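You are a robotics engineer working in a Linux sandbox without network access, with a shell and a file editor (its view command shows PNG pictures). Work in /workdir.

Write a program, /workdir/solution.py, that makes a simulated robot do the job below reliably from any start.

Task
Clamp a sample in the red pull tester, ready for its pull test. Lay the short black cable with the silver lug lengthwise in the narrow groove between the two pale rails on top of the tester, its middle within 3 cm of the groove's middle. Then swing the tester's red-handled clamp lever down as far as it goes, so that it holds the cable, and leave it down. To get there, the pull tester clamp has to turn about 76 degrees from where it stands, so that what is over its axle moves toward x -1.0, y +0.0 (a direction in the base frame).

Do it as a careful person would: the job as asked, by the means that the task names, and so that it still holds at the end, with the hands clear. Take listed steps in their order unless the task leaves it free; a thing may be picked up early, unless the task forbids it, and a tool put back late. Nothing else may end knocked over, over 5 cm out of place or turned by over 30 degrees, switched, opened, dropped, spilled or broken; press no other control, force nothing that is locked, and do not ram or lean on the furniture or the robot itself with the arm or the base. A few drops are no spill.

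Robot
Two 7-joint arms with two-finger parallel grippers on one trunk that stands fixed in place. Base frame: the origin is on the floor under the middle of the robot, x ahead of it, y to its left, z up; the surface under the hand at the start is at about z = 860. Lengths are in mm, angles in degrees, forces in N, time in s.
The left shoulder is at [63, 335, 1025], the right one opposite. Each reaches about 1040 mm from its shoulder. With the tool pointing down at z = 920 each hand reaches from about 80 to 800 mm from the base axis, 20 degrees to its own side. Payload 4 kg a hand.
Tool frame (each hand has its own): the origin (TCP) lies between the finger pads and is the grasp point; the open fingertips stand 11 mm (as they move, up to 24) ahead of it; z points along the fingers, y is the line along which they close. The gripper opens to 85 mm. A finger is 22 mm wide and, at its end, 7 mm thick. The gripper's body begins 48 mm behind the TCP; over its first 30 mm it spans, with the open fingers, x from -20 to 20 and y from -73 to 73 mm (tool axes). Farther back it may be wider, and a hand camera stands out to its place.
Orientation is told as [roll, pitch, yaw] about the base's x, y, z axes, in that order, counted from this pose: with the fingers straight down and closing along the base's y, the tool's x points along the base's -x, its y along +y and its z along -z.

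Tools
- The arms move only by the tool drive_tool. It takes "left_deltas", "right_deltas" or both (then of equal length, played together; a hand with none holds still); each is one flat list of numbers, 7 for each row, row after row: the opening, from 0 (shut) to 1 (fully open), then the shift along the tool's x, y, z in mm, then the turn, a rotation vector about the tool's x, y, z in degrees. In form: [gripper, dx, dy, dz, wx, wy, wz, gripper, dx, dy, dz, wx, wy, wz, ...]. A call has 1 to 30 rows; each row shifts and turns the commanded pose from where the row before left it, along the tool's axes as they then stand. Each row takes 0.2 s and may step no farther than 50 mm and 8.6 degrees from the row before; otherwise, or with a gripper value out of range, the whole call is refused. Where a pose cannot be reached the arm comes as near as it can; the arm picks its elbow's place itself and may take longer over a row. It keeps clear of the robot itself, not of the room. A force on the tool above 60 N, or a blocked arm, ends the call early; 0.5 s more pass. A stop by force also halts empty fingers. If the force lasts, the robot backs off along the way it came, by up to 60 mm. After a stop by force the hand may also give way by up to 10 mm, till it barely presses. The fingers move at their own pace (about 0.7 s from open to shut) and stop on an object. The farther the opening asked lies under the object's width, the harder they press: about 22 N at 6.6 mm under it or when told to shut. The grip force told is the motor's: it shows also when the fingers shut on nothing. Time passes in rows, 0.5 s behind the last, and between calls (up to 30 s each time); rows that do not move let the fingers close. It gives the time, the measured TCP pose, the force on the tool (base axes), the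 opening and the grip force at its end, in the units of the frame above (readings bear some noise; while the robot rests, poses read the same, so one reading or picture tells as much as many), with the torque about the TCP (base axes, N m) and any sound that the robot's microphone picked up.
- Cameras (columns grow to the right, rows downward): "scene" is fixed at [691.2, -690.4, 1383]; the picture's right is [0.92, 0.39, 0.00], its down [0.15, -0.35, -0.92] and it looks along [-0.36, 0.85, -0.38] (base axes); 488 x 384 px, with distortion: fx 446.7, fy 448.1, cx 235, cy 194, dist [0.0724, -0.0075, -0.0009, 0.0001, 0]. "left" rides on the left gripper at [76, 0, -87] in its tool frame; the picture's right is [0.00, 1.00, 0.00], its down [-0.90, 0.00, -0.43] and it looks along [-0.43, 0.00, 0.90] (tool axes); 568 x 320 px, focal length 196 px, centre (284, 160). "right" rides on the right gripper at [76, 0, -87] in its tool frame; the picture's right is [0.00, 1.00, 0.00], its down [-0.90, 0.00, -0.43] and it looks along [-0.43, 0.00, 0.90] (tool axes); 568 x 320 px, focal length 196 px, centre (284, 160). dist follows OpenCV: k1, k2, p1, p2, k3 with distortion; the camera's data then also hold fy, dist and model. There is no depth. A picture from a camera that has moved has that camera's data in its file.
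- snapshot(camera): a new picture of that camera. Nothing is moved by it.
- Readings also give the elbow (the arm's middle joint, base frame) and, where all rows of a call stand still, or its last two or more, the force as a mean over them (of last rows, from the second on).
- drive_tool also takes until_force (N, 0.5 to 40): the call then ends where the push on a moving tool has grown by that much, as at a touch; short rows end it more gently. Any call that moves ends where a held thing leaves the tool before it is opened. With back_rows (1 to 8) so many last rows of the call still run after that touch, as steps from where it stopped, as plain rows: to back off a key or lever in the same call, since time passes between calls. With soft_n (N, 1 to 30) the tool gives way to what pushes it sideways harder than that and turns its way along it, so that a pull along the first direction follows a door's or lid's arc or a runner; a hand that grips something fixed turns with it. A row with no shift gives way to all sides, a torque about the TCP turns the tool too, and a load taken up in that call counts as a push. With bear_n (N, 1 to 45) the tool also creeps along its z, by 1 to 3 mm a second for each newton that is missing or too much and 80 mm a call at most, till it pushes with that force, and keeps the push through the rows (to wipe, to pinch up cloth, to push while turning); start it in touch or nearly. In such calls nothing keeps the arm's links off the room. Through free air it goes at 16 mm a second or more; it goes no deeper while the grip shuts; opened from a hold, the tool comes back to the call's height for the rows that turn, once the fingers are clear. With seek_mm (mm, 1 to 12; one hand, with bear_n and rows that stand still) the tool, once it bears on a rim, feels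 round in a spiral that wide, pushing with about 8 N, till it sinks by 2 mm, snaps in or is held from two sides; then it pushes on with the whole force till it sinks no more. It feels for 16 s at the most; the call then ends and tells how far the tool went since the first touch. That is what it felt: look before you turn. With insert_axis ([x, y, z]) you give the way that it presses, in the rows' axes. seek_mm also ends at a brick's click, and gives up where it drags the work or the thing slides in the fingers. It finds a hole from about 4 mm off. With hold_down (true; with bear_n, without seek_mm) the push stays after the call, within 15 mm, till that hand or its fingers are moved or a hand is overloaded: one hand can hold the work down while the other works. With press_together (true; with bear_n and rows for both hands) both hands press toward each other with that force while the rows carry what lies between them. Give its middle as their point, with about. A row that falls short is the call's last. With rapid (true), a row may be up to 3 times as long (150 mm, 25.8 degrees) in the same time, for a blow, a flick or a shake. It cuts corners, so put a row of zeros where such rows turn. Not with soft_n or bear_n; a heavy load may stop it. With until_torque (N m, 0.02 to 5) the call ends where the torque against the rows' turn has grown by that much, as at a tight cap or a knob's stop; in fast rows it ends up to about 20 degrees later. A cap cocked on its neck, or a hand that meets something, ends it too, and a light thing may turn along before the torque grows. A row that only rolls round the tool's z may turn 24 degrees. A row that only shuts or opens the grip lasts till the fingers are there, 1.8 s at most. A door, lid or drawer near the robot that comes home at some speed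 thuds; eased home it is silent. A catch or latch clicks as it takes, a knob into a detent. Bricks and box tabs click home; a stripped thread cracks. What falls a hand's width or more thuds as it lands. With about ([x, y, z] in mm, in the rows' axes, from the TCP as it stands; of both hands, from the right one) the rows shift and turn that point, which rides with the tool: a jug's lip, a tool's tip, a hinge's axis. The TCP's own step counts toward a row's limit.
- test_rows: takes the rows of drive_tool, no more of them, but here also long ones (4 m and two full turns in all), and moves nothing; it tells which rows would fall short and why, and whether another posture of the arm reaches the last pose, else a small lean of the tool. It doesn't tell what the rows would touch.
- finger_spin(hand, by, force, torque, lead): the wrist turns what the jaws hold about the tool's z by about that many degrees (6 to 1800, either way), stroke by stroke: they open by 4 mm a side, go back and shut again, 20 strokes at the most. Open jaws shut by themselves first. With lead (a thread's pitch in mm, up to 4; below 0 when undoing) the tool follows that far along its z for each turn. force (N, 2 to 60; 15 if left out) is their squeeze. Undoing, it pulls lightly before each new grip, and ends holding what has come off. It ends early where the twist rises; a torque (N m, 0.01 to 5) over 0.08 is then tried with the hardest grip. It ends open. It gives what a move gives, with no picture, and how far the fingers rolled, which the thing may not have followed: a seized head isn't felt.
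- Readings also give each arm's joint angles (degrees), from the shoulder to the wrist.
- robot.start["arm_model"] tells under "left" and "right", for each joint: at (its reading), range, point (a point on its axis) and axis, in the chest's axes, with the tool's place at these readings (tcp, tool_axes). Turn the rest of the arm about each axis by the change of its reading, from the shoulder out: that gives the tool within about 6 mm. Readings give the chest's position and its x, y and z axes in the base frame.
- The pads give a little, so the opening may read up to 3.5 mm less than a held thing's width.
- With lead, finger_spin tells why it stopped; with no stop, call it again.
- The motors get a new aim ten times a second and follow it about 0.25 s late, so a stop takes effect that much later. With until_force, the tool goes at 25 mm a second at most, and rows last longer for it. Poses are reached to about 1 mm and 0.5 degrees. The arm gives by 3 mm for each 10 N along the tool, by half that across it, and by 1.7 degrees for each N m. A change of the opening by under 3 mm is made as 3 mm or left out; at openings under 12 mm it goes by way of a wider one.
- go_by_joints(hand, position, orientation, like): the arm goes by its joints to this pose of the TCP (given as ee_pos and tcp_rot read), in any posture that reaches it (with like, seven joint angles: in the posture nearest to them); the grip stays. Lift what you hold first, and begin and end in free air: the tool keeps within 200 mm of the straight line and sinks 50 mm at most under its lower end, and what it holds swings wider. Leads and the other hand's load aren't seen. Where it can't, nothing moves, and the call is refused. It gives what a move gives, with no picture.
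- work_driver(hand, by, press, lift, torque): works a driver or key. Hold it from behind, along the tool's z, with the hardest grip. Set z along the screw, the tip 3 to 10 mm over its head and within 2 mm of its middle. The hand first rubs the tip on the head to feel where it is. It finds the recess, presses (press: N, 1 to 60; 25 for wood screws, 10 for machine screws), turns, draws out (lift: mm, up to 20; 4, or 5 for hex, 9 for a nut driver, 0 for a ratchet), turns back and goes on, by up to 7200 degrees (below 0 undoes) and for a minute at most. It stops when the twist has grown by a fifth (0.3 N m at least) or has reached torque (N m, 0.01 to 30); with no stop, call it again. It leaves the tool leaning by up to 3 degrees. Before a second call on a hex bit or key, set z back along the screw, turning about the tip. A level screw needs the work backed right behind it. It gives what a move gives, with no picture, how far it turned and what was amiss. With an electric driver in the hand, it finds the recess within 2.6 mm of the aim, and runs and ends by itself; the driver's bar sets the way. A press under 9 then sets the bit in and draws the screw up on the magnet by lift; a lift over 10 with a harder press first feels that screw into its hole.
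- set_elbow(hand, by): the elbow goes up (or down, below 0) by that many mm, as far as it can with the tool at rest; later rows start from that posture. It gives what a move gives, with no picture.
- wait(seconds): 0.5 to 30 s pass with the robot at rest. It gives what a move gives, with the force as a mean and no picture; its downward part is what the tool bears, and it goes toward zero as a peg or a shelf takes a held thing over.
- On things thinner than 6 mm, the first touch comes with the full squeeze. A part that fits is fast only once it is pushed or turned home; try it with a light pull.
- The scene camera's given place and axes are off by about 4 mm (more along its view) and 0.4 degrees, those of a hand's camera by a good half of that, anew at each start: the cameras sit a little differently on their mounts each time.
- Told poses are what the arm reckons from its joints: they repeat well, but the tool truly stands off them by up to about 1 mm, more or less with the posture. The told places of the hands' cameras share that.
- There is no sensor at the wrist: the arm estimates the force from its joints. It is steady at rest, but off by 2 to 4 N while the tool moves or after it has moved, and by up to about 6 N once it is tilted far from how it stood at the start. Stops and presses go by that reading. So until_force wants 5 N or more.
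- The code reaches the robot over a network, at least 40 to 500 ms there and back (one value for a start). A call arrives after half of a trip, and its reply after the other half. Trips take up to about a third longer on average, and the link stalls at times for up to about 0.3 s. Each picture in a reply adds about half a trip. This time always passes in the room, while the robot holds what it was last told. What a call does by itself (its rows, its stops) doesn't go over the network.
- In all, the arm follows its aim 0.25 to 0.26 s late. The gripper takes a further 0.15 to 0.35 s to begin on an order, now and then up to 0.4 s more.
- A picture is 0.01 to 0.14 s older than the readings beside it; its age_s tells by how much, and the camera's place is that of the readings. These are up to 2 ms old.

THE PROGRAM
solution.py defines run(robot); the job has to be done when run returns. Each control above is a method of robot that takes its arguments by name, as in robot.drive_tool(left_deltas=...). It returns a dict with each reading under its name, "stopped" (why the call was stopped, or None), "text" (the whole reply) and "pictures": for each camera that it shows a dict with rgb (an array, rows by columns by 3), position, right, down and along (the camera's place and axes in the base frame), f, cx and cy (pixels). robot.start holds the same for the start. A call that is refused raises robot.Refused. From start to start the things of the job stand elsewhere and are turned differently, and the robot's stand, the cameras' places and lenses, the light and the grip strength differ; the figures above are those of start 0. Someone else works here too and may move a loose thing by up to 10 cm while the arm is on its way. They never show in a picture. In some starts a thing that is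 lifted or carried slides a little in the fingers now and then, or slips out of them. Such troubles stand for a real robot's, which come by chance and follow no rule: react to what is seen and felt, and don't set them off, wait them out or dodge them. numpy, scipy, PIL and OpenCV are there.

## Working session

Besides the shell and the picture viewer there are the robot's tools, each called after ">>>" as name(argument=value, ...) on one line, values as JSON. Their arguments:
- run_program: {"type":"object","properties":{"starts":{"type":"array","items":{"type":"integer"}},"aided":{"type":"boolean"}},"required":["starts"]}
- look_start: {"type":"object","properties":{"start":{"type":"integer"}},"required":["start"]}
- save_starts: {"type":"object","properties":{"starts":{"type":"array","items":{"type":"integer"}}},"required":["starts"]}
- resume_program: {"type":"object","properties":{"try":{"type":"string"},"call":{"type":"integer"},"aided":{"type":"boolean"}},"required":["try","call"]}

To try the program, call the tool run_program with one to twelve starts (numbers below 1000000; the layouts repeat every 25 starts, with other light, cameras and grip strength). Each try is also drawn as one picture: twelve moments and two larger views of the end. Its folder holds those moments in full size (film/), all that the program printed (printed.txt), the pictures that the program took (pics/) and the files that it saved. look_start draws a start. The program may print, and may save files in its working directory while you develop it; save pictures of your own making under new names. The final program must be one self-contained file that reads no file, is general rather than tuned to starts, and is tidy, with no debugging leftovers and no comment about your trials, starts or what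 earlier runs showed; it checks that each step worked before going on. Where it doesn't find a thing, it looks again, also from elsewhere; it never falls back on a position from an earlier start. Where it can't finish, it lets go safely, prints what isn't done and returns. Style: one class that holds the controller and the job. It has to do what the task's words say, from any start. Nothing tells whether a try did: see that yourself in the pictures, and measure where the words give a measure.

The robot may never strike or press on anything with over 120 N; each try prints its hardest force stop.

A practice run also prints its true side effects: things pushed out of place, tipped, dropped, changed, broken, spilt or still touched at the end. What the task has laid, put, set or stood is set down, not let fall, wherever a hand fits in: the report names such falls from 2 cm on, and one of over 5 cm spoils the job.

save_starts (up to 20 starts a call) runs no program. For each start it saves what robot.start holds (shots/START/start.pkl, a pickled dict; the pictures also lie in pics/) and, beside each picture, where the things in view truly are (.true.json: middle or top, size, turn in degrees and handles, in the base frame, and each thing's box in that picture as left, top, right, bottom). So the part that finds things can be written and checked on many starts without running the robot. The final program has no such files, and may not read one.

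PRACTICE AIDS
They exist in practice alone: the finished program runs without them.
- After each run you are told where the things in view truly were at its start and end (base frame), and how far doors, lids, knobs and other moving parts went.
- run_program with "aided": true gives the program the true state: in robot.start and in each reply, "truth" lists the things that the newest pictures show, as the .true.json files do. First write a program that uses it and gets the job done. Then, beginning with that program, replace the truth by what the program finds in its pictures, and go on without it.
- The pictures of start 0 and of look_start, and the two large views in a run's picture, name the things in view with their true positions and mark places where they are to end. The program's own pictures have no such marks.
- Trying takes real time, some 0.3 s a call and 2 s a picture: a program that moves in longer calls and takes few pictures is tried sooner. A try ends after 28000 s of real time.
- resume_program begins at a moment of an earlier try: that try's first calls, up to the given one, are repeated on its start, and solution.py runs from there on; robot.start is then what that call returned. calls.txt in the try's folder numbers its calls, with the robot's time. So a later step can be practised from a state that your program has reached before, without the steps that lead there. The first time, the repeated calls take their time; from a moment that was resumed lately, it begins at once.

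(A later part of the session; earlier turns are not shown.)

```bash
cd /workdir; cat > main.py <<'E'
"""Lay the black cable in the pull tester's groove and swing the clamp lever down on it.

The right hand does the job and finds everything with its own camera; the left one keeps out
of the way. Lengths are in mm, angles in degrees, forces in N. The tester's frame has its
origin in the middle of the groove's floor, x across the groove toward the lever's axle,
y along the groove away from the hand wheel, and z up.
"""
import itertools

import cv2
import numpy as np
from scipy.spatial import cKDTree
from scipy.spatial.transform import Rotation

UP = np.array([0.0, 0.0, 1.0])
BENCH_Z = 860.0

# The robot.
TOOL_DOWN = np.diag([-1.0, 1.0, -1.0])
FULL_OPENING = 85.0
SHOULDER = np.array([63.0, -335.0, 1025.0])
WRIST_LENGTH = 310.0
WRIST_REACH = 705.0
LEFT_REST = np.array([300.0, 480.0, 1250.0])

# The cable: a stiff black rod with the lug at one end.
ROD_LENGTH = 120.0
ROD_RADIUS = 4.5
LUG_LENGTH = 49.0

# The tester, in its own frame.
TESTER_HEIGHT = 80.0
TESTER_HALF = np.array([70.0, 165.0])
RAIL_OFFSET = 14.0
RAIL_HEIGHT = 8.0
RAIL_LENGTH = 200.0
TESTER_BOXES = np.array([
    [[-70, -167, -80], [70, 167, 0]],      # housing
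    [[-82, -62, -40], [-70, -38, -16]],    # zero button
    [[-30, 110, 0], [30, 160, 35]],        # block
    [[-30, -160, 0], [30, -110, 35]],      # block by the wheel
    [[-62, -185, -12], [62, -158, 112]],   # hand wheel
    [[40, -260, 38], [68, -185, 62]],      # its crank
    [[39, 31, 0], [57, 69, 28]],           # the lever's bearing
], dtype=float)
LEVER_AXLE = np.array([48.0, 50.0, 17.0])
LEVER_UP = 80.0
HANDLE_SPAN = (106.0, 160.0)
HANDLE_RADIUS = 9.0

# How the job is done.
GRASP_OPENING = 21.0
VIEW_OPENING = 50.0
TOUCH_FORCE = 7.0
PUSH_RADIUS = 140.0
PUSH_LIMIT = 52.0
CABLE_TRIES = 10
LEVER_TRIES = 3


class PullTesterJob:
    """The controller, the picture finding and the steps of the job."""

    def __init__(self, robot):
        self.robot = robot
        self.state = robot.start
        self.aim = {hand: self.pose(hand) for hand in ("left", "right")}
        self.opening = FULL_OPENING
        self.camera_shift = 0.0
        self.origin = None
        self.axes = np.eye(3)
        self.lever_angle = LEVER_UP
        self.holding = False
        self.set_down_pose = None
        self.cable_laid = False
        self.lever_down = False

    # ---------------------------------------------------------------- geometry

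    @staticmethod
    def unit(vector):
        return np.asarray(vector, float) / np.linalg.norm(vector)

    @staticmethod
    def turn(axis, angle):
        return Rotation.from_rotvec(np.radians(angle) * np.asarray(axis, float)).as_matrix()

    @staticmethod
    def level(angle):
        """The level direction at this angle from the base's x."""
        return np.array([np.cos(np.radians(angle)), np.sin(np.radians(angle)), 0.0])

    def tool_axes(self, camera_side, lean=0.0, toward=(1.0, 0.0, 0.0)):
        """Fingers down with the camera on the given side, then tipped toward a direction."""
        x = self.unit(camera_side)
        z = self.unit(x * x[2] - UP)
        tipping = self.turn(self.unit(np.cross(toward, UP)), lean)
        return tipping @ np.column_stack([x, np.cross(z, x), z])

    def to_base(self, points):
        return self.origin + np.asarray(points, float) @ self.axes.T

    def to_tester(self, points):
        return (np.asarray(points, float) - self.origin) @ self.axes

    def lever_axes(self, angle):
        """The direction along the lever and the one out of its back."""
        cos, sin = np.cos(np.radians(angle)), np.sin(np.radians(angle))
        return self.axes @ [-cos, 0.0, sin], self.axes @ [sin, 0.0, cos]

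    @staticmethod
    def fingertip(opening):
        """How far the fingertips stand ahead of the TCP."""
        return np.sqrt(57.5 ** 2 - (opening / 2 - 5.5) ** 2) - 33.0

    def finger_parts(self, opening):
        """Both fingers as wedges: an x span, then (y from, y to, z) at either end."""
        pad, tip = opening / 2, self.fingertip(opening)
        parts = [((-11, 11), (pad, pad + 7, tip), (pad, pad + 7, tip - 8)),
                 ((-11, 11), (pad, pad + 13, tip - 8), (pad, pad + 13, tip - 34)),
                 ((-14, 14), (pad, pad + 13, tip - 34), (pad - 2, pad + 29, tip - 44)),
                 ((-18, 18), (pad - 2, pad + 29, tip - 44), (10, 63 + 0.12 * opening, -69))]
        return parts + [(x, (-a[0], -a[1], a[2]), (-b[0], -b[1], b[2])) for x, a, b in parts]

    @staticmethod
    def wedge_points(wedge, spacing):
        x, near, far = (np.array(part, float) for part in wedge)
        sizes = (x[1] - x[0], max(abs(near[1] - near[0]), abs(far[1] - far[0])), near[2] - far[2])
        i, j, k = (grid.ravel() for grid in np.meshgrid(
            *(np.linspace(0, 1, int(abs(size) / spacing) + 2) for size in sizes)))
        end = near + k[:, None] * (far - near)
        return np.column_stack([x[0] + i * (x[1] - x[0]),
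                                end[:, 0] + j * (end[:, 1] - end[:, 0]), end[:, 2]])

    def hand_points(self, opening):
        """Points that fill the hand, its camera and a held cable, in the tool's frame."""
        body = [((-20, 20), (-66, 66, -69), (-45, 45, -82)),
                ((-38, 38), (-38, 38, -82), (-38, 38, -230)),
                ((-55, -38), (-20, 20, -80), (-20, 20, -120)),
                ((38, 100), (-16, 16, -80), (-16, 16, -118)),
                ((30, 83), (-46, 46, -135), (-46, 46, -160))]
        if self.holding:
            body.append(((-85, 100), (-6, 6, 24), (-6, 6, 16)))
        return np.vstack([self.wedge_points(part, 6) for part in self.finger_parts(opening)]
                         + [self.wedge_points(part, 12) for part in body])

    def clearance(self, pose, hand):
        """The least distance from the hand's points at this pose to the tester and its lever."""
        points = pose[0] + hand @ pose[1].T
        local = self.to_tester(points)[:, None]
        outside = np.maximum(TESTER_BOXES[:, 0] - local, local - TESTER_BOXES[:, 1])
        boxes = np.linalg.norm(np.maximum(outside, 0), axis=2) + np.minimum(outside.max(2), 0)
        along = self.lever_axes(self.lever_angle)[0]
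        points = points - self.to_base(LEVER_AXLE)
        reach = np.clip(points @ along, 0, HANDLE_SPAN[1] - 3)
        lever = np.linalg.norm(points - reach[:, None] * along, axis=1) - HANDLE_RADIUS - 1
        return min(boxes.min(), lever.min())

    @staticmethod
    def wrist_turn(pose):
        """The camera's side, counted from the way that the arm points: near the last joint's angle."""
        out, side = pose[0] - WRIST_LENGTH * pose[1][:, 2] - SHOULDER, pose[1][:, 0]
        angle = np.degrees(np.arctan2(side[1], side[0]) - np.arctan2(out[1], out[0]))
        return (angle + 180) % 360 - 180

    def in_reach(self, pose):
        wrist = pose[0] - WRIST_LENGTH * pose[1][:, 2] - SHOULDER
        return (np.linalg.norm(wrist) < WRIST_REACH and np.hypot(*wrist[:2]) > 170
                and abs(self.wrist_turn(pose)) < 166)

    # ------------------------------------------------------------------ motion

    def pose(self, hand="right"):
        turned = Rotation.from_euler("xyz", self.state[hand + "_tcp_rot"], degrees=True)
        return np.array(self.state[hand + "_ee_pos"], float), turned.as_matrix() @ TOOL_DOWN

    @staticmethod
    def between(start, end, step, turn):
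        """Evenly spaced poses that lead from one pose to another, the last one included."""
        twist = Rotation.from_matrix(start[1].T @ end[1]).as_rotvec()
        count = int(np.ceil(max(np.linalg.norm(end[0] - start[0]) / step,
                                np.degrees(np.linalg.norm(twist)) / turn, 1)))
        return [(start[0] + share * (end[0] - start[0]),
                 start[1] @ Rotation.from_rotvec(share * twist).as_matrix())
                for share in np.arange(1, count + 1) / count]

    def move(self, *poses, hand="right", step=40.0, rest=0, **options):
        """Drive straight from pose to pose. False if the robot stopped on the way."""
        path = [self.aim[hand]]
        for pose in poses:
            path += self.between(path[-1], pose, step, 8.0)
        path += [path[-1]] * rest
        grip = self.opening / FULL_OPENING if hand == "right" else 1.0
        rows = [[grip, *(a[1].T @ (b[0] - a[0])),
                 *Rotation.from_matrix(a[1].T @ b[1]).as_rotvec(degrees=True)]
                for a, b in zip(path, path[1:])]
        for first in range(0, len(rows), 30):
            options[hand + "_deltas"] = np.ravel(rows[first:first + 30]).tolist()
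            self.state = self.robot.drive_tool(**options)
            if self.state["stopped"]:
                self.aim[hand] = self.pose(hand)
                return False
            self.aim[hand] = path[min(first + 30, len(rows))]
        return True

    def settle(self, pose):
        """Take out what the hand, standing in free air, is off the pose."""
        for _ in range(2):
            position, axes = self.pose()
            fix = pose[1] @ axes.T
            if (np.linalg.norm(pose[0] - position) < 0.8
                    and Rotation.from_matrix(fix).magnitude() < np.radians(0.5)):
                break
            self.move((self.aim["right"][0] + pose[0] - position, fix @ self.aim["right"][1]), rest=1)
        self.aim["right"] = pose

    def shift(self, offset, **options):
        position, axes = self.aim["right"]
        return self.move((position + offset, axes), **options)

    def touch(self, offset):
        """Feel along the offset. True if the hand met something."""
        return not self.shift(offset, step=2.5, until_force=TOUCH_FORCE)

    def set_opening(self, opening):
        self.opening = opening
        self.move(rest=1)
        if opening > 0 and abs(self.state["right_width"] - opening) > 3:
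            self.move(rest=3)

    def route(self, goal):
        """Poses that lead to the goal clear of the tester, with the wrist turning the way it can."""
        start = self.aim["right"]
        hand = np.vstack([self.hand_points(self.opening),
                          self.hand_points(max(self.state["right_width"], 0))])[::3]
        wanted = min(self.clearance(start, hand) - 2, self.clearance(goal, hand) - 2, 18)
        swing = self.wrist_turn(goal) - self.wrist_turn(start)
        top = max(start[0][2], goal[0][2])
        detours = [[]]
        for rise, back in itertools.product((0, 50, 110, 180), (0, 70, 150)):
            detours.append([(np.append((pose[0] - back * self.axes[:, 0])[:2], top + rise), pose[1])
                            for pose in (start, goal)])
        best = None
        for detour in detours:
            poses = detour + [goal]
            if abs(swing) > 120:
                first, last = detour or (start, goal)
                middle = (first[0] + last[0]) / 2
                outward = self.unit((middle - SHOULDER) * [1, 1, 0])
                side = self.turn(UP, self.wrist_turn(start) + swing / 2) @ outward
                poses.insert(len(detour) // 2, (middle, self.tool_axes(side, 15, outward)))
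            path = [start]
            for pose in poses:
                path += self.between(path[-1], pose, 12.0, 6.0)
            room = min(min(self.clearance(pose, hand) for pose in path) - wanted, 0)
            room -= 5 * (not all(self.in_reach(pose) for pose in poses[:-1]))
            if best is None or room > best[0]:
                best = (room, poses)
            if room == 0:
                break
        return best[1]

    def travel(self, goal, step=40.0):
        """Go to a pose in free air. False if the hand was stopped or fell short."""
        if not self.move(*self.route(goal), step=step, rest=1):
            return False
        if np.linalg.norm(self.pose()[0] - goal[0]) > 8:
            self.move(rest=3)
        return np.linalg.norm(self.pose()[0] - goal[0]) < 8

    # ---------------------------------------------------------------- pictures

    def prepare(self, picture, hand):
        """Add float colours and a mask of what the hand's own fingers leave in view."""
        picture = dict(picture)
        for key in ("position", "right", "down", "along"):
            picture[key] = np.array(picture[key], float)
        picture["colour"] = cv2.GaussianBlur(np.asarray(picture["rgb"], np.float32), (0, 0), 0.6)
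        position, axes = self.pose(hand)
        if hand == "right":
            picture["position"] += self.camera_shift * picture["right"]
        hidden = np.zeros(picture["colour"].shape[:2], np.uint8)
        for part in self.finger_parts(max(self.state[hand + "_width"], 0)):
            outline = self.project(picture, position + self.wedge_points(part, 200) @ axes.T)
            cv2.fillConvexPoly(hidden, cv2.convexHull(np.int32(np.round(outline))), 1)
        hidden[int(picture["cy"] + 0.6 * picture["f"]):] = 1
        picture["seen"] = 1 - cv2.dilate(hidden, np.ones((9, 9), np.uint8))
        return picture

    def look(self):
        reply = self.robot.snapshot(camera="right")
        return self.prepare(reply["pictures"]["right"], "right")

    @staticmethod
    def project(picture, points):
        """Columns and rows of points, counted from the first pixel's middle."""
        offset = np.asarray(points, float) - picture["position"]
        depth = np.maximum(offset @ picture["along"], 1.0)
        return np.stack([picture["cx"] - 0.5 + picture["f"] * (offset @ picture["right"]) / depth,
                         picture["cy"] - 0.5 + picture["f"] * (offset @ picture["down"]) / depth], -1)

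    def rectify(self, picture, origin, first, rows, second, columns):
        """The picture as it lies on a plane grid: its colours, and where it is seen."""
        grid = origin + rows[:, None, None] * first + columns[None, :, None] * second
        pixels = self.project(picture, grid).astype(np.float32)
        colour = cv2.remap(picture["colour"], pixels, None, cv2.INTER_LINEAR,
                           borderMode=cv2.BORDER_REPLICATE)
        return colour, cv2.remap(picture["seen"], pixels, None, cv2.INTER_NEAREST) > 0

    @staticmethod
    def on_level(picture, point, height):
        """The point moved along its line of sight to a height."""
        sight = point - picture["position"]
        return picture["position"] + sight * (height - picture["position"][2]) / sight[2]

    @staticmethod
    def redness(colour):
        return np.log((colour[..., 0] + 6) / (colour[..., 1] + 6))

    @staticmethod
    def unlike_black(colour):
        """Low for black and dark grey, high for what is bright or coloured, on a log scale."""
        high, low = colour.max(-1), colour.min(-1)
        return np.log(high + 1.5 * (high - low) + 25)

    @staticmethod
    def fit_line(stations, offsets):
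        """Slope and offset of a line through the values, with strays left out."""
        keep = np.ones(len(stations), bool)
        for _ in range(4):
            line = np.polyfit(stations[keep], offsets[keep], 1)
            misfit = np.abs(offsets - np.polyval(line, stations))
            keep = misfit <= max(2.5 * np.median(misfit), 0.3)
        return line

    def calibrate_camera(self):
        """Find how far the camera sits sideways off its told place, from the shut fingers' symmetry."""
        picture = self.look()
        position, axes = self.pose()
        pads = position + axes @ [11.0, 0.0, 4.0]
        column, row = self.project(picture, pads)
        grey = np.log(picture["colour"][int(row) - 7:int(row) + 8].mean((0, 2)) + 10)
        middles, spread = column + np.arange(-12, 12, 0.1), np.arange(0.5, 16, 0.5)
        left, right = (np.interp(middles[:, None] + sign * spread, np.arange(len(grey)), grey)
                       for sign in (-1, 1))
        left, right = (side - side.mean(1, keepdims=True) for side in (left, right))
        likeness = (left * right).sum(1) / (np.square(left) + np.square(right)).sum(1).clip(0.3) * 2
        if likeness.max() > 0.6:
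            depth = (pads - picture["position"]) @ picture["along"]
            self.camera_shift -= (middles[likeness.argmax()] - column) * depth / picture["f"]

    # -------------------------------------------------------- finding the tester

    def spot_tester(self, pictures):
        """Roughly place the tester's frame on the big red patch. False if there is none."""
        xs, ys = np.arange(350.0, 950.0, 4.0), np.arange(-500.0, 500.0, 4.0)
        red = np.zeros((len(xs), len(ys)), np.float32)
        other = np.zeros_like(red)
        top = UP * (BENCH_Z + TESTER_HEIGHT)
        for picture in pictures:
            colour, seen = self.rectify(picture, top, self.level(0), xs, self.level(90), ys)
            is_red = (self.redness(colour) > 0.58) & (colour[..., 1] < 1.6 * colour[..., 2] + 10)
            red[seen & is_red] = 1
            other[seen & ~is_red & (colour.max(-1) > 90)] = 1
        votes = np.where(red > 0, red, -0.5 * other)
        best = (0.12, None, None)
        for angle in range(-40, 41, 5):
            housing = np.zeros((101, 101), np.float32)
            corners = cv2.boxPoints(((50, 50), tuple(TESTER_HALF[::-1] / 2), -angle))
            cv2.fillConvexPoly(housing, np.int32(np.round(corners)), 1.0)
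            match = cv2.filter2D(votes, -1, housing / housing.sum(), borderType=cv2.BORDER_CONSTANT)
            i, j = np.unravel_index(match.argmax(), match.shape)
            if match[i, j] > best[0]:
                best = (match[i, j], top + [xs[i], ys[j], 0], self.turn(UP, angle))
        if best[1] is not None:
            self.origin, self.axes = best[1:]
        return best[1] is not None

    def rail_ridges(self, picture, axes, xs, ys):
        """How much each place looks like a pale strip on red, and where that can be told."""
        colour, seen = self.rectify(picture, self.origin + UP * (RAIL_HEIGHT - 1),
                                    axes[:, 0], xs, axes[:, 1], ys)
        pale, red = np.log(colour[..., 1] + 15), self.redness(colour) > 0.4
        gap = int(round(7 / (xs[1] - xs[0])))
        ridge = pale - np.maximum(np.roll(pale, gap, 0), np.roll(pale, -gap, 0))
        ridge *= (np.roll(red, gap, 0) | np.roll(red, -gap, 0)) & ~red
        return np.clip(ridge, 0, 0.4) / 0.4, seen & np.roll(seen, gap, 0) & np.roll(seen, -gap, 0)

    def find_rails(self, picture, span, turns):
        """Move the tester's frame onto the pair of rails in the picture. False if it isn't there."""
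        xs, ys = np.arange(-span - 30, span + 31, 1.0), np.arange(-span - 120, span + 121, 2.0)
        offset, half = int(RAIL_OFFSET), int(RAIL_LENGTH / 4)
        best = (0.25, None, None)
        for angle in turns:
            axes = self.turn(UP, angle) @ self.axes
            ridge, seen = self.rail_ridges(picture, axes, xs, ys)
            votes = cv2.blur(np.float32((ridge - 0.3) * seen), (1, 3))
            votes = cv2.blur(votes, (2 * half, 1), borderType=cv2.BORDER_CONSTANT)
            match = np.minimum(votes[:-2 * offset], votes[2 * offset:])
            i, j = np.unravel_index(match.argmax(), match.shape)
            if match[i, j] > best[0]:
                best = (match[i, j], self.origin + axes @ [xs[i + offset], ys[j] - 1, 0], axes)
        if best[1] is None:
            return False
        self.origin, self.axes = best[1:]

        xs, ys = np.arange(-30, 30.1, 0.5), np.arange(-90, 91, 2.0)
        ridge, seen = self.rail_ridges(picture, self.axes, xs, ys)
        middles, usable = [], np.ones(len(ys), bool)
        for side in (-RAIL_OFFSET, RAIL_OFFSET):
            band = np.abs(xs - side) < 7
            weight = ridge[band].sum(0)
            usable &= seen[band].all(0) & (weight > 4)
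            middles.append(xs[band] @ ridge[band] / weight.clip(1e-6))
        if usable.sum() < 25:
            return False
        slope, offset = self.fit_line(ys[usable], np.mean(middles, 0)[usable])
        self.origin = self.to_base([offset, 0, 0])
        self.axes = self.turn(UP, -np.degrees(slope)) @ self.axes
        return True

    def find_lever(self, picture):
        """The red handle's angle and its offset along the axle, or None."""
        red = np.clip(self.redness(picture["colour"]), 0.4, 1.3) * picture["seen"]
        ring = np.radians(np.arange(0, 360, 20))[:, None]
        side = self.axes[:, 1]

        def outline(angle, offset, margin):
            along, back = self.lever_axes(angle)
            circle = (HANDLE_RADIUS + margin) * (np.cos(ring) * back + np.sin(ring) * side)
            ends = [circle + reach * along for reach in (HANDLE_SPAN[0], HANDLE_SPAN[1] + margin)]
            pixels = self.project(picture, self.to_base(LEVER_AXLE) + offset * side + np.vstack(ends))
            mask = np.zeros(red.shape, np.uint8)
            cv2.fillConvexPoly(mask, cv2.convexHull(np.int32(np.round(pixels * 16))), 1, shift=4)
            return mask

        def contrast(guess):
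            handle = outline(*guess, -0.5)
            inside = handle & picture["seen"]
            around = outline(*guess, 4.0) & picture["seen"] & (1 - handle)
            if cv2.countNonZero(inside) <= 0.5 * cv2.countNonZero(handle):
                return 0.0
            return cv2.mean(red, inside)[0] - cv2.mean(red, around)[0]

        best = max(itertools.product(np.arange(-4, 87, 2.0), (-5.0, 0.0, 5.0)), key=contrast)
        best = max(itertools.product(best[0] + np.arange(-2, 2.1, 0.5), best[1] + np.arange(-4, 4.1, 1)),
                   key=contrast)
        return best if contrast(best) > 0.25 else None

    # --------------------------------------------------------- finding the cable

    def trace_rod(self, picture, start, end, width=14.0):
        """Follow a black rod near the line between two points. Its ends, lug end last, or None.

        The ends lie on the right lines of sight; their depth is that of the given line.
        """
        middle, length = (start + end) / 2, np.linalg.norm(end - start)
        along = (end - start) / length
        across = self.unit(np.cross(along, middle - picture["position"]))
        stations = np.arange(-length / 2 - 70, length / 2 + 70, 1.0)
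        offsets = np.arange(-width - 12, width + 12.1, 0.5)
        colour, seen = self.rectify(picture, middle, along, stations, across, offsets)
        shade = cv2.blur(self.unlike_black(colour), (9, 3))
        flanks = np.minimum(np.roll(shade, 18, 1), np.roll(shade, -18, 1))
        ridge = np.clip(flanks - shade, 0, 1.0) * seen * (np.abs(offsets) <= width)

        def columns(line):
            places = (np.polyval(line, stations) - offsets[0]) * 2
            return np.clip(np.round(places).astype(int), 0, len(offsets) - 1)

        rows, body = np.arange(len(stations)), np.abs(stations) < length / 2
        line = max(itertools.product(np.arange(-0.14, 0.141, 0.01), np.arange(-width, width + 1)),
                   key=lambda guess: ridge[rows, columns(guess)][body].sum())
        weight = np.maximum(ridge - 0.5 * ridge[rows, columns(line)][:, None], 0)
        weight *= np.abs(offsets - np.polyval(line, stations)[:, None]) < 6
        usable = body & (ridge[rows, columns(line)] > 0.15)
        if usable.sum() < 40:
            return None
        line = self.fit_line(stations[usable], weight[usable] @ offsets / weight[usable].sum(1))

        on_line = rows, columns(line)
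        depth = (flanks - shade)[on_line]
        black = np.median(shade[on_line][usable])
        rise = np.clip(0.5 * np.median(depth[usable]), 0.25, 0.6)
        is_rod = (shade[on_line] < black + rise) & (depth > 0.08) & seen[on_line]
        total = np.concatenate([[0], np.cumsum(np.where(is_rod, 1.0, -1.5))])
        last = np.argmax(total - np.minimum.accumulate(total))
        first = np.argmin(total[:last + 1])
        if last - first < 60 or first < 22 or last > len(stations) - 22:
            return None

        tint = cv2.blur((colour.max(-1) - colour.min(-1)) / (colour.max(-1) + 15), (7, 1))[on_line]
        metal = [np.mean((0.1 * np.minimum(np.abs(depth), 1) + 0.3 * np.minimum(shade[on_line] - black, 0.6)
                          - tint)[zone]) if seen[on_line][zone].mean() > 0.5 else 0.0
                 for zone in (slice(first - 21, first - 4), slice(last + 4, last + 21))]
        ends = [middle + s * along + np.polyval(line, s) * across
                for s in (stations[first] - 0.5, stations[last] - 0.5)]
        return {"ends": np.array(ends if metal[1] >= metal[0] else ends[::-1]),
                "metal": max(metal), "depth": np.median(depth[usable]),
                "whole": seen[on_line][first - 3:last + 3].all()}

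    def rod_guesses(self, picture, height):
        """Stretches of a level plane that look like a black rod, the most likely first."""
        places = np.arange(-640.0, 640.0, 2.0)
        middle = np.array([520.0, -40.0, height])
        colour, seen = self.rectify(picture, middle, self.level(0), places, self.level(90), places)
        layers = np.dstack([self.unlike_black(colour), np.float32(seen)])
        centre, guesses = len(places) / 2, []
        for angle in np.arange(0, 180, 4.0):
            turning = cv2.getRotationMatrix2D((centre, centre), -angle, 1.0)
            shade, known = cv2.split(cv2.warpAffine(layers, turning, seen.shape))
            shade = cv2.blur(shade, (3, 5))
            ridge = np.minimum(np.roll(shade, 6, 1), np.roll(shade, -6, 1)) - shade
            ridge = np.clip(ridge, 0, 0.6) * (known > 0.99)
            match = 1.5 * cv2.blur(ridge, (1, 55)) - 0.8 * cv2.blur(ridge, (1, 111))
            along, across = self.level(angle), self.level(angle + 90)
            for i, j in np.argwhere((match > 0.16) & (match == cv2.dilate(match, np.ones((31, 9))))):
                guesses.append((match[i, j], middle + places[i] * along + places[j] * across, along))
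        kept = []
        for guess in sorted(guesses, key=lambda guess: -guess[0]):
            local = self.to_tester(guess[1])
            on_tester = np.all(np.abs(local[:2]) < TESTER_HALF + 10)
            if (on_tester == (height > self.origin[2]) and guess[1][0] > 230 and local[0] < 190
                    and all(np.linalg.norm(guess[1] - other[1]) > 25 for other in kept)):
                kept.append(guess)
        return kept[:6]

    def spot_cables(self, pictures):
        """What looks like the cable on the bench or on the tester, the most likely first."""
        found = []
        for picture, floor in itertools.product(pictures, (BENCH_Z, self.origin[2])):
            height = floor + ROD_RADIUS
            for _, middle, along in self.rod_guesses(picture, height):
                rod = self.trace_rod(picture, middle - 55 * along, middle + 55 * along)
                if rod is None:
                    continue
                ends = np.array([self.on_level(picture, end, height) for end in rod["ends"]])
                misfit = abs(np.linalg.norm(ends[1] - ends[0]) - ROD_LENGTH)
                score = min(rod["depth"], 0.8) + 2 * min(rod["metal"], 0.1) - misfit / 60
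                if score > 0:
                    found.append((score, ends))
        return sorted(found, key=lambda item: -item[0])
#STEPS
E
cat > dev/t1.py <<'E'
import sys,pickle,json,time; sys.path.insert(0,'/workdir')
import numpy as np, main
np.set_printoptions(precision=1,suppress=True,linewidth=200)
class R: pass
for s in range(40):
    r=R(); r.start=pickle.load(open(f'shots/{s}/start.pkl','rb'))
    T={}
    for c in ['scene','left','right']:
        for t in json.load(open(f'shots/{s}/pics/000_{c}.true.json'))['things']: T.setdefault(t['name'],t)
    j=main.PullTesterJob(r); t=time.time()
    pics=[j.prepare(r.start['pictures'][h],h) for h in('right','left')]
    ok=j.spot_tester(pics); e=j.origin-T['pull tester groove']['top']; a=np.degrees(np.arctan2(j.axes[1,0],j.axes[0,0]))
    f=j.spot_cables(pics); C=np.array(T['crimped cable tail']['centre'])
    out=[]
    for sc,en in f[:4]:
        d=j.unit(en[1]-en[0]); out.append(f"{sc:.2f} {(en[1]-35.5*d-C)[:2]} L{np.linalg.norm(en[1]-en[0]):.0f} a{np.degrees(np.arctan2(d[1],d[0])):.0f}")
    print(s,ok,e[:2],a.round(),'|',' | '.join(out),f'{time.time()-t:.1f}s')
E
python3 dev/t1.py
```

```text
0 True [-2. -6.] 5.0 | 0.85 [3.9 1.9] L118 a90 | 0.83 [ 2.3 -5.4] L119 a91 | 0.65 [118.  575.4] L109 a-95 | 0.63 [120.2 580.7] L98 a-90 2.6s
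1 True [-8.  0.] 5.0 | 0.87 [-2.2 -0.3] L119 a90 | 0.75 [-0.7  0.9] L121 a90 | 0.60 [ -92.6 -186.4] L112 a-86 | 0.42 [165.9 692.2] L100 a-93 2.5s
2 True [-4. -2.] -5.0 | 0.98 [-3.   2.3] L120 a90 | 0.70 [-0.  -3.3] L119 a90 | 0.68 [-101.8 -338. ] L115 a-84 | 0.59 [-100.3 -180. ] L132 a-87 2.5s
3 True [  2. -16.] 0.0 | 0.99 [ 4.5 -0.6] L119 a90 | 0.85 [-0.4 -5.8] L118 a90 | 0.72 [223.4 769.4] L103 a-91 | 0.61 [217.6 744.4] L96 a-91 2.6s
4 True [-4. -2.] 5.0 | 0.82 [1.  2.8] L118 a91 | 0.81 [ 1.4 -3.4] L117 a90 | 0.75 [-22.4 477.2] L124 a88 | 0.38 [234.6 614.9] L96 a-90 2.5s
5 True [  0. -10.] -5.0 | 0.83 [-96.  149.4] L125 a88 | 0.80 [ 4.6 -0.4] L119 a90 | 0.58 [158.  430.3] L95 a-90 | 0.57 [161.4 457.1] L94 a-93 2.7s
6 True [ 0. -8.] 0.0 | 0.79 [ 2.8 -2.3] L118 a90 | 0.79 [-148.7  436.5] L119 a88 | 0.77 [-148.1 -131.4] L116 a-88 | 0.68 [-144.9 -301.9] L115 a-86 2.3s
7 True [-8. -8.] 5.0 | 0.80 [-1.  -3.1] L118 a90 | 0.70 [ 349.4 -332.4] L121 a-45 | 0.68 [ 1.4 -1.7] L116 a90 | 0.65 [150.1 615.6] L100 a-94 2.7s
8 True [  2. -10.] 0.0 | 0.72 [-0.3 -1.1] L119 a90 | 0.69 [-2.3  6.9] L122 a90 | 0.59 [216.2 474.5] L109 a85 | 0.51 [214.6 440. ] L102 a-93 2.4s
9 True [ -2. -10.] 5.0 | 0.94 [1.1 5.9] L124 a90 | 0.86 [0.1 1.4] L118 a90 | 0.62 [177.4 457.3] L97 a-90 | 0.60 [177.5 458.2] L96 a-90 2.3s
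10 True [-4. -6.] 5.0 | 0.68 [ 5.3 -1.1] L118 a90 | 0.47 [ 34.4 622.9] L94 a-90 | 0.44 [ 36.1 646.1] L93 a-94 | 0.17 [-219.7  473.1] L159 a87 2.4s
11 True [ -2. -12.] 5.0 | 0.92 [2.3 2.3] L121 a90 | 0.84 [ 0.1 -1.3] L120 a91 | 0.60 [179.4 560.6] L96 a-90 | 0.59 [179.5 560. ] L96 a-90 2.1s
12 True [-2. -6.] 5.0 | 0.89 [ 0.8 -1.6] L120 a90 | 0.86 [ 4.1 -4.4] L116 a90 | 0.77 [208.4 782.2] L106 a-95 | 0.58 [210.3 786.4] L95 a-90 2.4s
13 True [  6. -12.] 0.0 | 0.78 [2.2 2.9] L119 a90 | 0.67 [ -64.4 -200.7] L124 a-87 | 0.64 [-0.7 -2.4] L117 a90 | 0.35 [201.1 645.3] L103 a-94 2.5s
14 True [-2. -8.] 5.0 | 0.84 [ 4.8 -2.6] L118 a90 | 0.64 [ 2.4 -3.7] L118 a90 | 0.44 [223.6 668.2] L96 a-90 | 0.43 [223.6 668.7] L96 a-90 2.2s
15 True [  2. -10.] 0.0 | 0.71 [-1.8  0.9] L119 a90 | 0.67 [-1.1  1. ] L120 a90 | 0.65 [224.5 559.1] L104 a-94 | 0.51 [225.5 562.7] L96 a-90 2.3s
16 True [ 4. -8.] -5.0 | 0.84 [ 4.2 -5.5] L118 a90 | 0.84 [-109.3  -69.7] L118 a-87 | 0.65 [0.1 3.9] L118 a90 | 0.57 [-111.3  510.2] L129 a88 2.5s
17 True [ -4. -12.] 0.0 | 0.73 [ 2.4 -0.1] L118 a90 | 0.60 [-4.2 -0.3] L114 a90 | 0.35 [ 88.7 577.8] L101 a-93 | 0.18 [-167.6 -355.2] L105 a-88 2.3s
18 True [ -2. -14.] 5.0 | 0.71 [1.  0.6] L119 a90 | 0.54 [ 0.4 -2.1] L117 a90 | 0.48 [156.8 584.2] L94 a-90 | 0.47 [156.7 584.5] L94 a-90 2.2s
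19 True [  0. -20.] -5.0 | 0.77 [-91.4  80. ] L130 a-88 | 0.64 [ 1.5 -3.3] L117 a90 | 0.63 [ 3.1 -8. ] L116 a90 | 0.56 [166.4 765.4] L94 a-90 2.3s
20 True [-4. -4.] 5.0 | 0.89 [1.7 3. ] L120 a90 | 0.82 [5.7 6.9] L125 a90 | 0.52 [201.2 367.9] L99 a-92 | 0.28 [ -62.3 -392.6] L132 a-91 2.2s
21 True [-8. -4.] 5.0 | 0.95 [-1.9  3. ] L121 a90 | 0.91 [-0.2 -1.6] L120 a90 | 0.53 [-29.2 360.3] L135 a87 | 0.36 [229.4 524.4] L105 a-94 2.2s
22 True [-12.  -6.] -5.0 | 0.84 [-3.6  2. ] L118 a90 | 0.73 [-60.9 246.2] L127 a89 | 0.72 [-3.8 -3.3] L118 a90 | 0.63 [185.7 523.4] L98 a-92 2.2s
23 True [0. 0.] 0.0 | 0.97 [-0.1 -5.2] L119 a90 | 0.88 [1.3 5. ] L118 a90 | 0.73 [-83.6 537.4] L127 a88 | 0.71 [-84.2 515.3] L115 a86 2.2s
24 True [-2. -4.] 0.0 | 0.78 [-4.4 -2.6] L119 a90 | 0.74 [3.  2.5] L120 a90 | 0.53 [184.3 404.9] L96 a-90 | 0.51 [184.5 405.9] L95 a-89 1.9s
25 True [-14.  -2.] 5.0 | 0.79 [-3.9  3.8] L118 a90 | 0.76 [-0.3 -0.6] L117 a91 | 0.60 [118.6 573.6] L96 a-90 | 0.59 [118.7 573.9] L95 a-90 2.1s
26 True [  8. -12.] 0.0 | 0.81 [ 0.4 -4.5] L120 a90 | 0.72 [-89.2 565.3] L115 a88 | 0.69 [-87.  540.6] L120 a86 | 0.66 [-88.6 -15.1] L112 a-88 2.2s
27 True [ -4. -10.] -5.0 | 0.90 [ 1.5 -7.2] L119 a90 | 0.70 [-1.2 -2.4] L118 a90 | 0.65 [-100.2  276.7] L134 a89 | 0.50 [148.6 546.1] L97 a-92 2.1s
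28 True [ -2. -12.] -5.0 | 0.81 [ 2.2 -0.6] L118 a90 | 0.74 [214.9 757.6] L113 a-95 | 0.72 [ 0.  -5.7] L118 a90 | 0.68 [217.7 788.4] L106 a84 1.9s
29 True [ 0. -2.] -5.0 | 0.76 [ 0.8 -1.8] L118 a90 | 0.65 [ 1.6 -3.4] L118 a89 | 0.47 [ -24.6 -279.3] L95 a-85 | 0.45 [ -21.2 -103. ] L139 a-87 2.2s
30 True [ -4. -14.] 5.0 | 0.64 [0.6 3.8] L124 a90 | 0.62 [-104.   326.4] L130 a88 | 0.61 [-100.2 -441.2] L102 a-85 | 0.50 [156.2 452.6] L102 a-93 2.2s
31 True [0. 0.] -5.0 | 0.91 [ 0.1 -0.5] L119 a90 | 0.85 [-145.3  437.1] L120 a88 | 0.71 [ 2.  -6.7] L118 a89 | 0.69 [-145.2 -145.2] L127 a-88 2.1s
32 True [ 0. -8.] 5.0 | 0.82 [4.  3.2] L120 a90 | 0.80 [-99.7 285.3] L130 a88 | 0.42 [-105.4  -88.9] L132 a95 | 0.40 [-100.7 -155.9] L138 a-87 2.0s
33 True [ -6. -10.] -5.0 | 0.77 [0.  9.4] L123 a90 | 0.75 [1.  2.3] L120 a90 | 0.60 [221.  435.6] L103 a-92 | 0.58 [221.9 410.7] L96 a-90 2.0s
34 True [-6. -2.] -5.0 | 0.74 [-0.  -4.3] L119 a91 | 0.71 [-1.6  0.2] L120 a90 | 0.46 [174.3 446.2] L97 a-89 | 0.23 [174. 471.] L80 a-94 2.1s
35 True [-8. -2.] 5.0 | 0.70 [ 0.3 -3. ] L120 a90 | 0.64 [-1.   2.1] L118 a90 | 0.43 [ 30.4 621. ] L94 a-90 | 0.30 [-223.5  478.6] L141 a87 2.2s
36 True [-6.  0.] -5.0 | 0.97 [-2.2 -3.5] L119 a90 | 0.94 [ 0.6 -1.4] L118 a90 | 0.57 [175.  571.5] L94 a-91 | 0.50 [184.3 587. ] L101 a85 2.1s
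37 True [ -6. -10.] 5.0 | 0.79 [2.4 0.5] L115 a90 | 0.75 [-2.2 -1.6] L118 a90 | 0.75 [206.5 780.6] L107 a-95 | 0.62 [208.  784.3] L97 a-90 1.9s
38 True [ 2. -4.] 5.0 | 0.77 [ 2.  -3.6] L121 a90 | 0.70 [ -63.7 -202.8] L115 a-87 | 0.63 [1. 2.] L118 a90 | 0.27 [204.7 681.5] L99 a86 1.9s
39 True [-6. -4.] 5.0 | 0.74 [ 0.2 -1.8] L116 a90 | 0.73 [3.4 0.4] L119 a90 | 0.51 [220.1 663.4] L96 a-91 | 0.49 [220.2 663.4] L95 a-90 2.2s
```

```bash
cd /workdir; python3 - <<'E'
s=open('main.py').read()
s=s.replace('''        return {"ends": np.array(ends if metal[1] >= metal[0] else ends[::-1]),
                "metal": max(metal), "depth": np.median(depth[usable]),
                "whole": seen[on_line][first - 3:last + 3].all()}
''','''        warmth = np.log((colour[..., 0] + 6) / (colour[..., 2] + 6))
        return {"ends": np.array(ends if metal[1] >= metal[0] else ends[::-1]),
                "metal": max(metal), "depth": np.median(depth[usable]),
                "warmth": min(np.median(np.roll(warmth, side, 1)[on_line][first:last]) for side in (-22, 22)),
                "whole": seen[on_line][first - 3:last + 3].all()}
''')
s=s.replace('''                score = min(rod["depth"], 0.8) + 2 * min(rod["metal"], 0.1) - misfit / 60
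''','''                score = min(rod["depth"], 0.8) + 2 * min(rod["metal"], 0.1) - misfit / 60
                if floor == BENCH_Z:
                    score -= 1.2 * np.clip(0.5 - rod["warmth"], 0, 0.35)
''')
open('main.py','w').write(s)
E
cat > dev/t1.py <<'E'
import sys,pickle,json,time; sys.path.insert(0,'/workdir')
import numpy as np, main
np.set_printoptions(precision=1,suppress=True,linewidth=200)
class R: pass
o=[]
for s in range(40):
    r=R(); r.start=pickle.load(open(f'shots/{s}/start.pkl','rb'))
    T={}
    for c in ['scene','left','right']:
        for t in json.load(open(f'shots/{s}/pics/000_{c}.true.json'))['things']: T.setdefault(t['name'],t)
    j=main.PullTesterJob(r); t=time.time()
    pics=[j.prepare(r.start['pictures'][h],h) for h in('right','left')]
    ok=j.spot_tester(pics)
    f=j.spot_cables(pics); C=np.array(T['crimped cable tail']['centre'])
    good=[sc for sc,en in f if np.linalg.norm(en[1]-35.5*j.unit(en[1]-en[0])-C)<15]; bad=[sc for sc,en in f if sc not in good]
    o.append(f"{s}:{max(good+[0]):.2f}/{max(bad+[0]):.2f}")
print(' '.join(o))
E
python3 dev/t1.py
```

```text
0:0.77/0.56 1:0.85/0.18 2:0.98/0.33 3:0.94/0.40 4:0.72/0.34 5:0.77/0.50 6:0.79/0.52 7:0.78/0.56 8:0.70/0.26 9:0.92/0.24 10:0.68/0.16 11:0.92/0.18 12:0.82/0.35 13:0.78/0.25 14:0.81/0.14 15:0.67/0.26 16:0.84/0.48 17:0.73/0.00 18:0.71/0.22 19:0.64/0.41 20:0.76/0.10 21:0.95/0.22 22:0.84/0.38 23:0.97/0.49 24:0.78/0.19 25:0.78/0.18 26:0.81/0.46 27:0.88/0.41 28:0.79/0.35 29:0.76/0.23 30:0.64/0.37 31:0.91/0.66 32:0.82/0.60 33:0.77/0.27 34:0.74/0.09 35:0.70/0.23 36:0.94/0.20 37:0.77/0.38 38:0.77/0.39 39:0.74/0.20
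```

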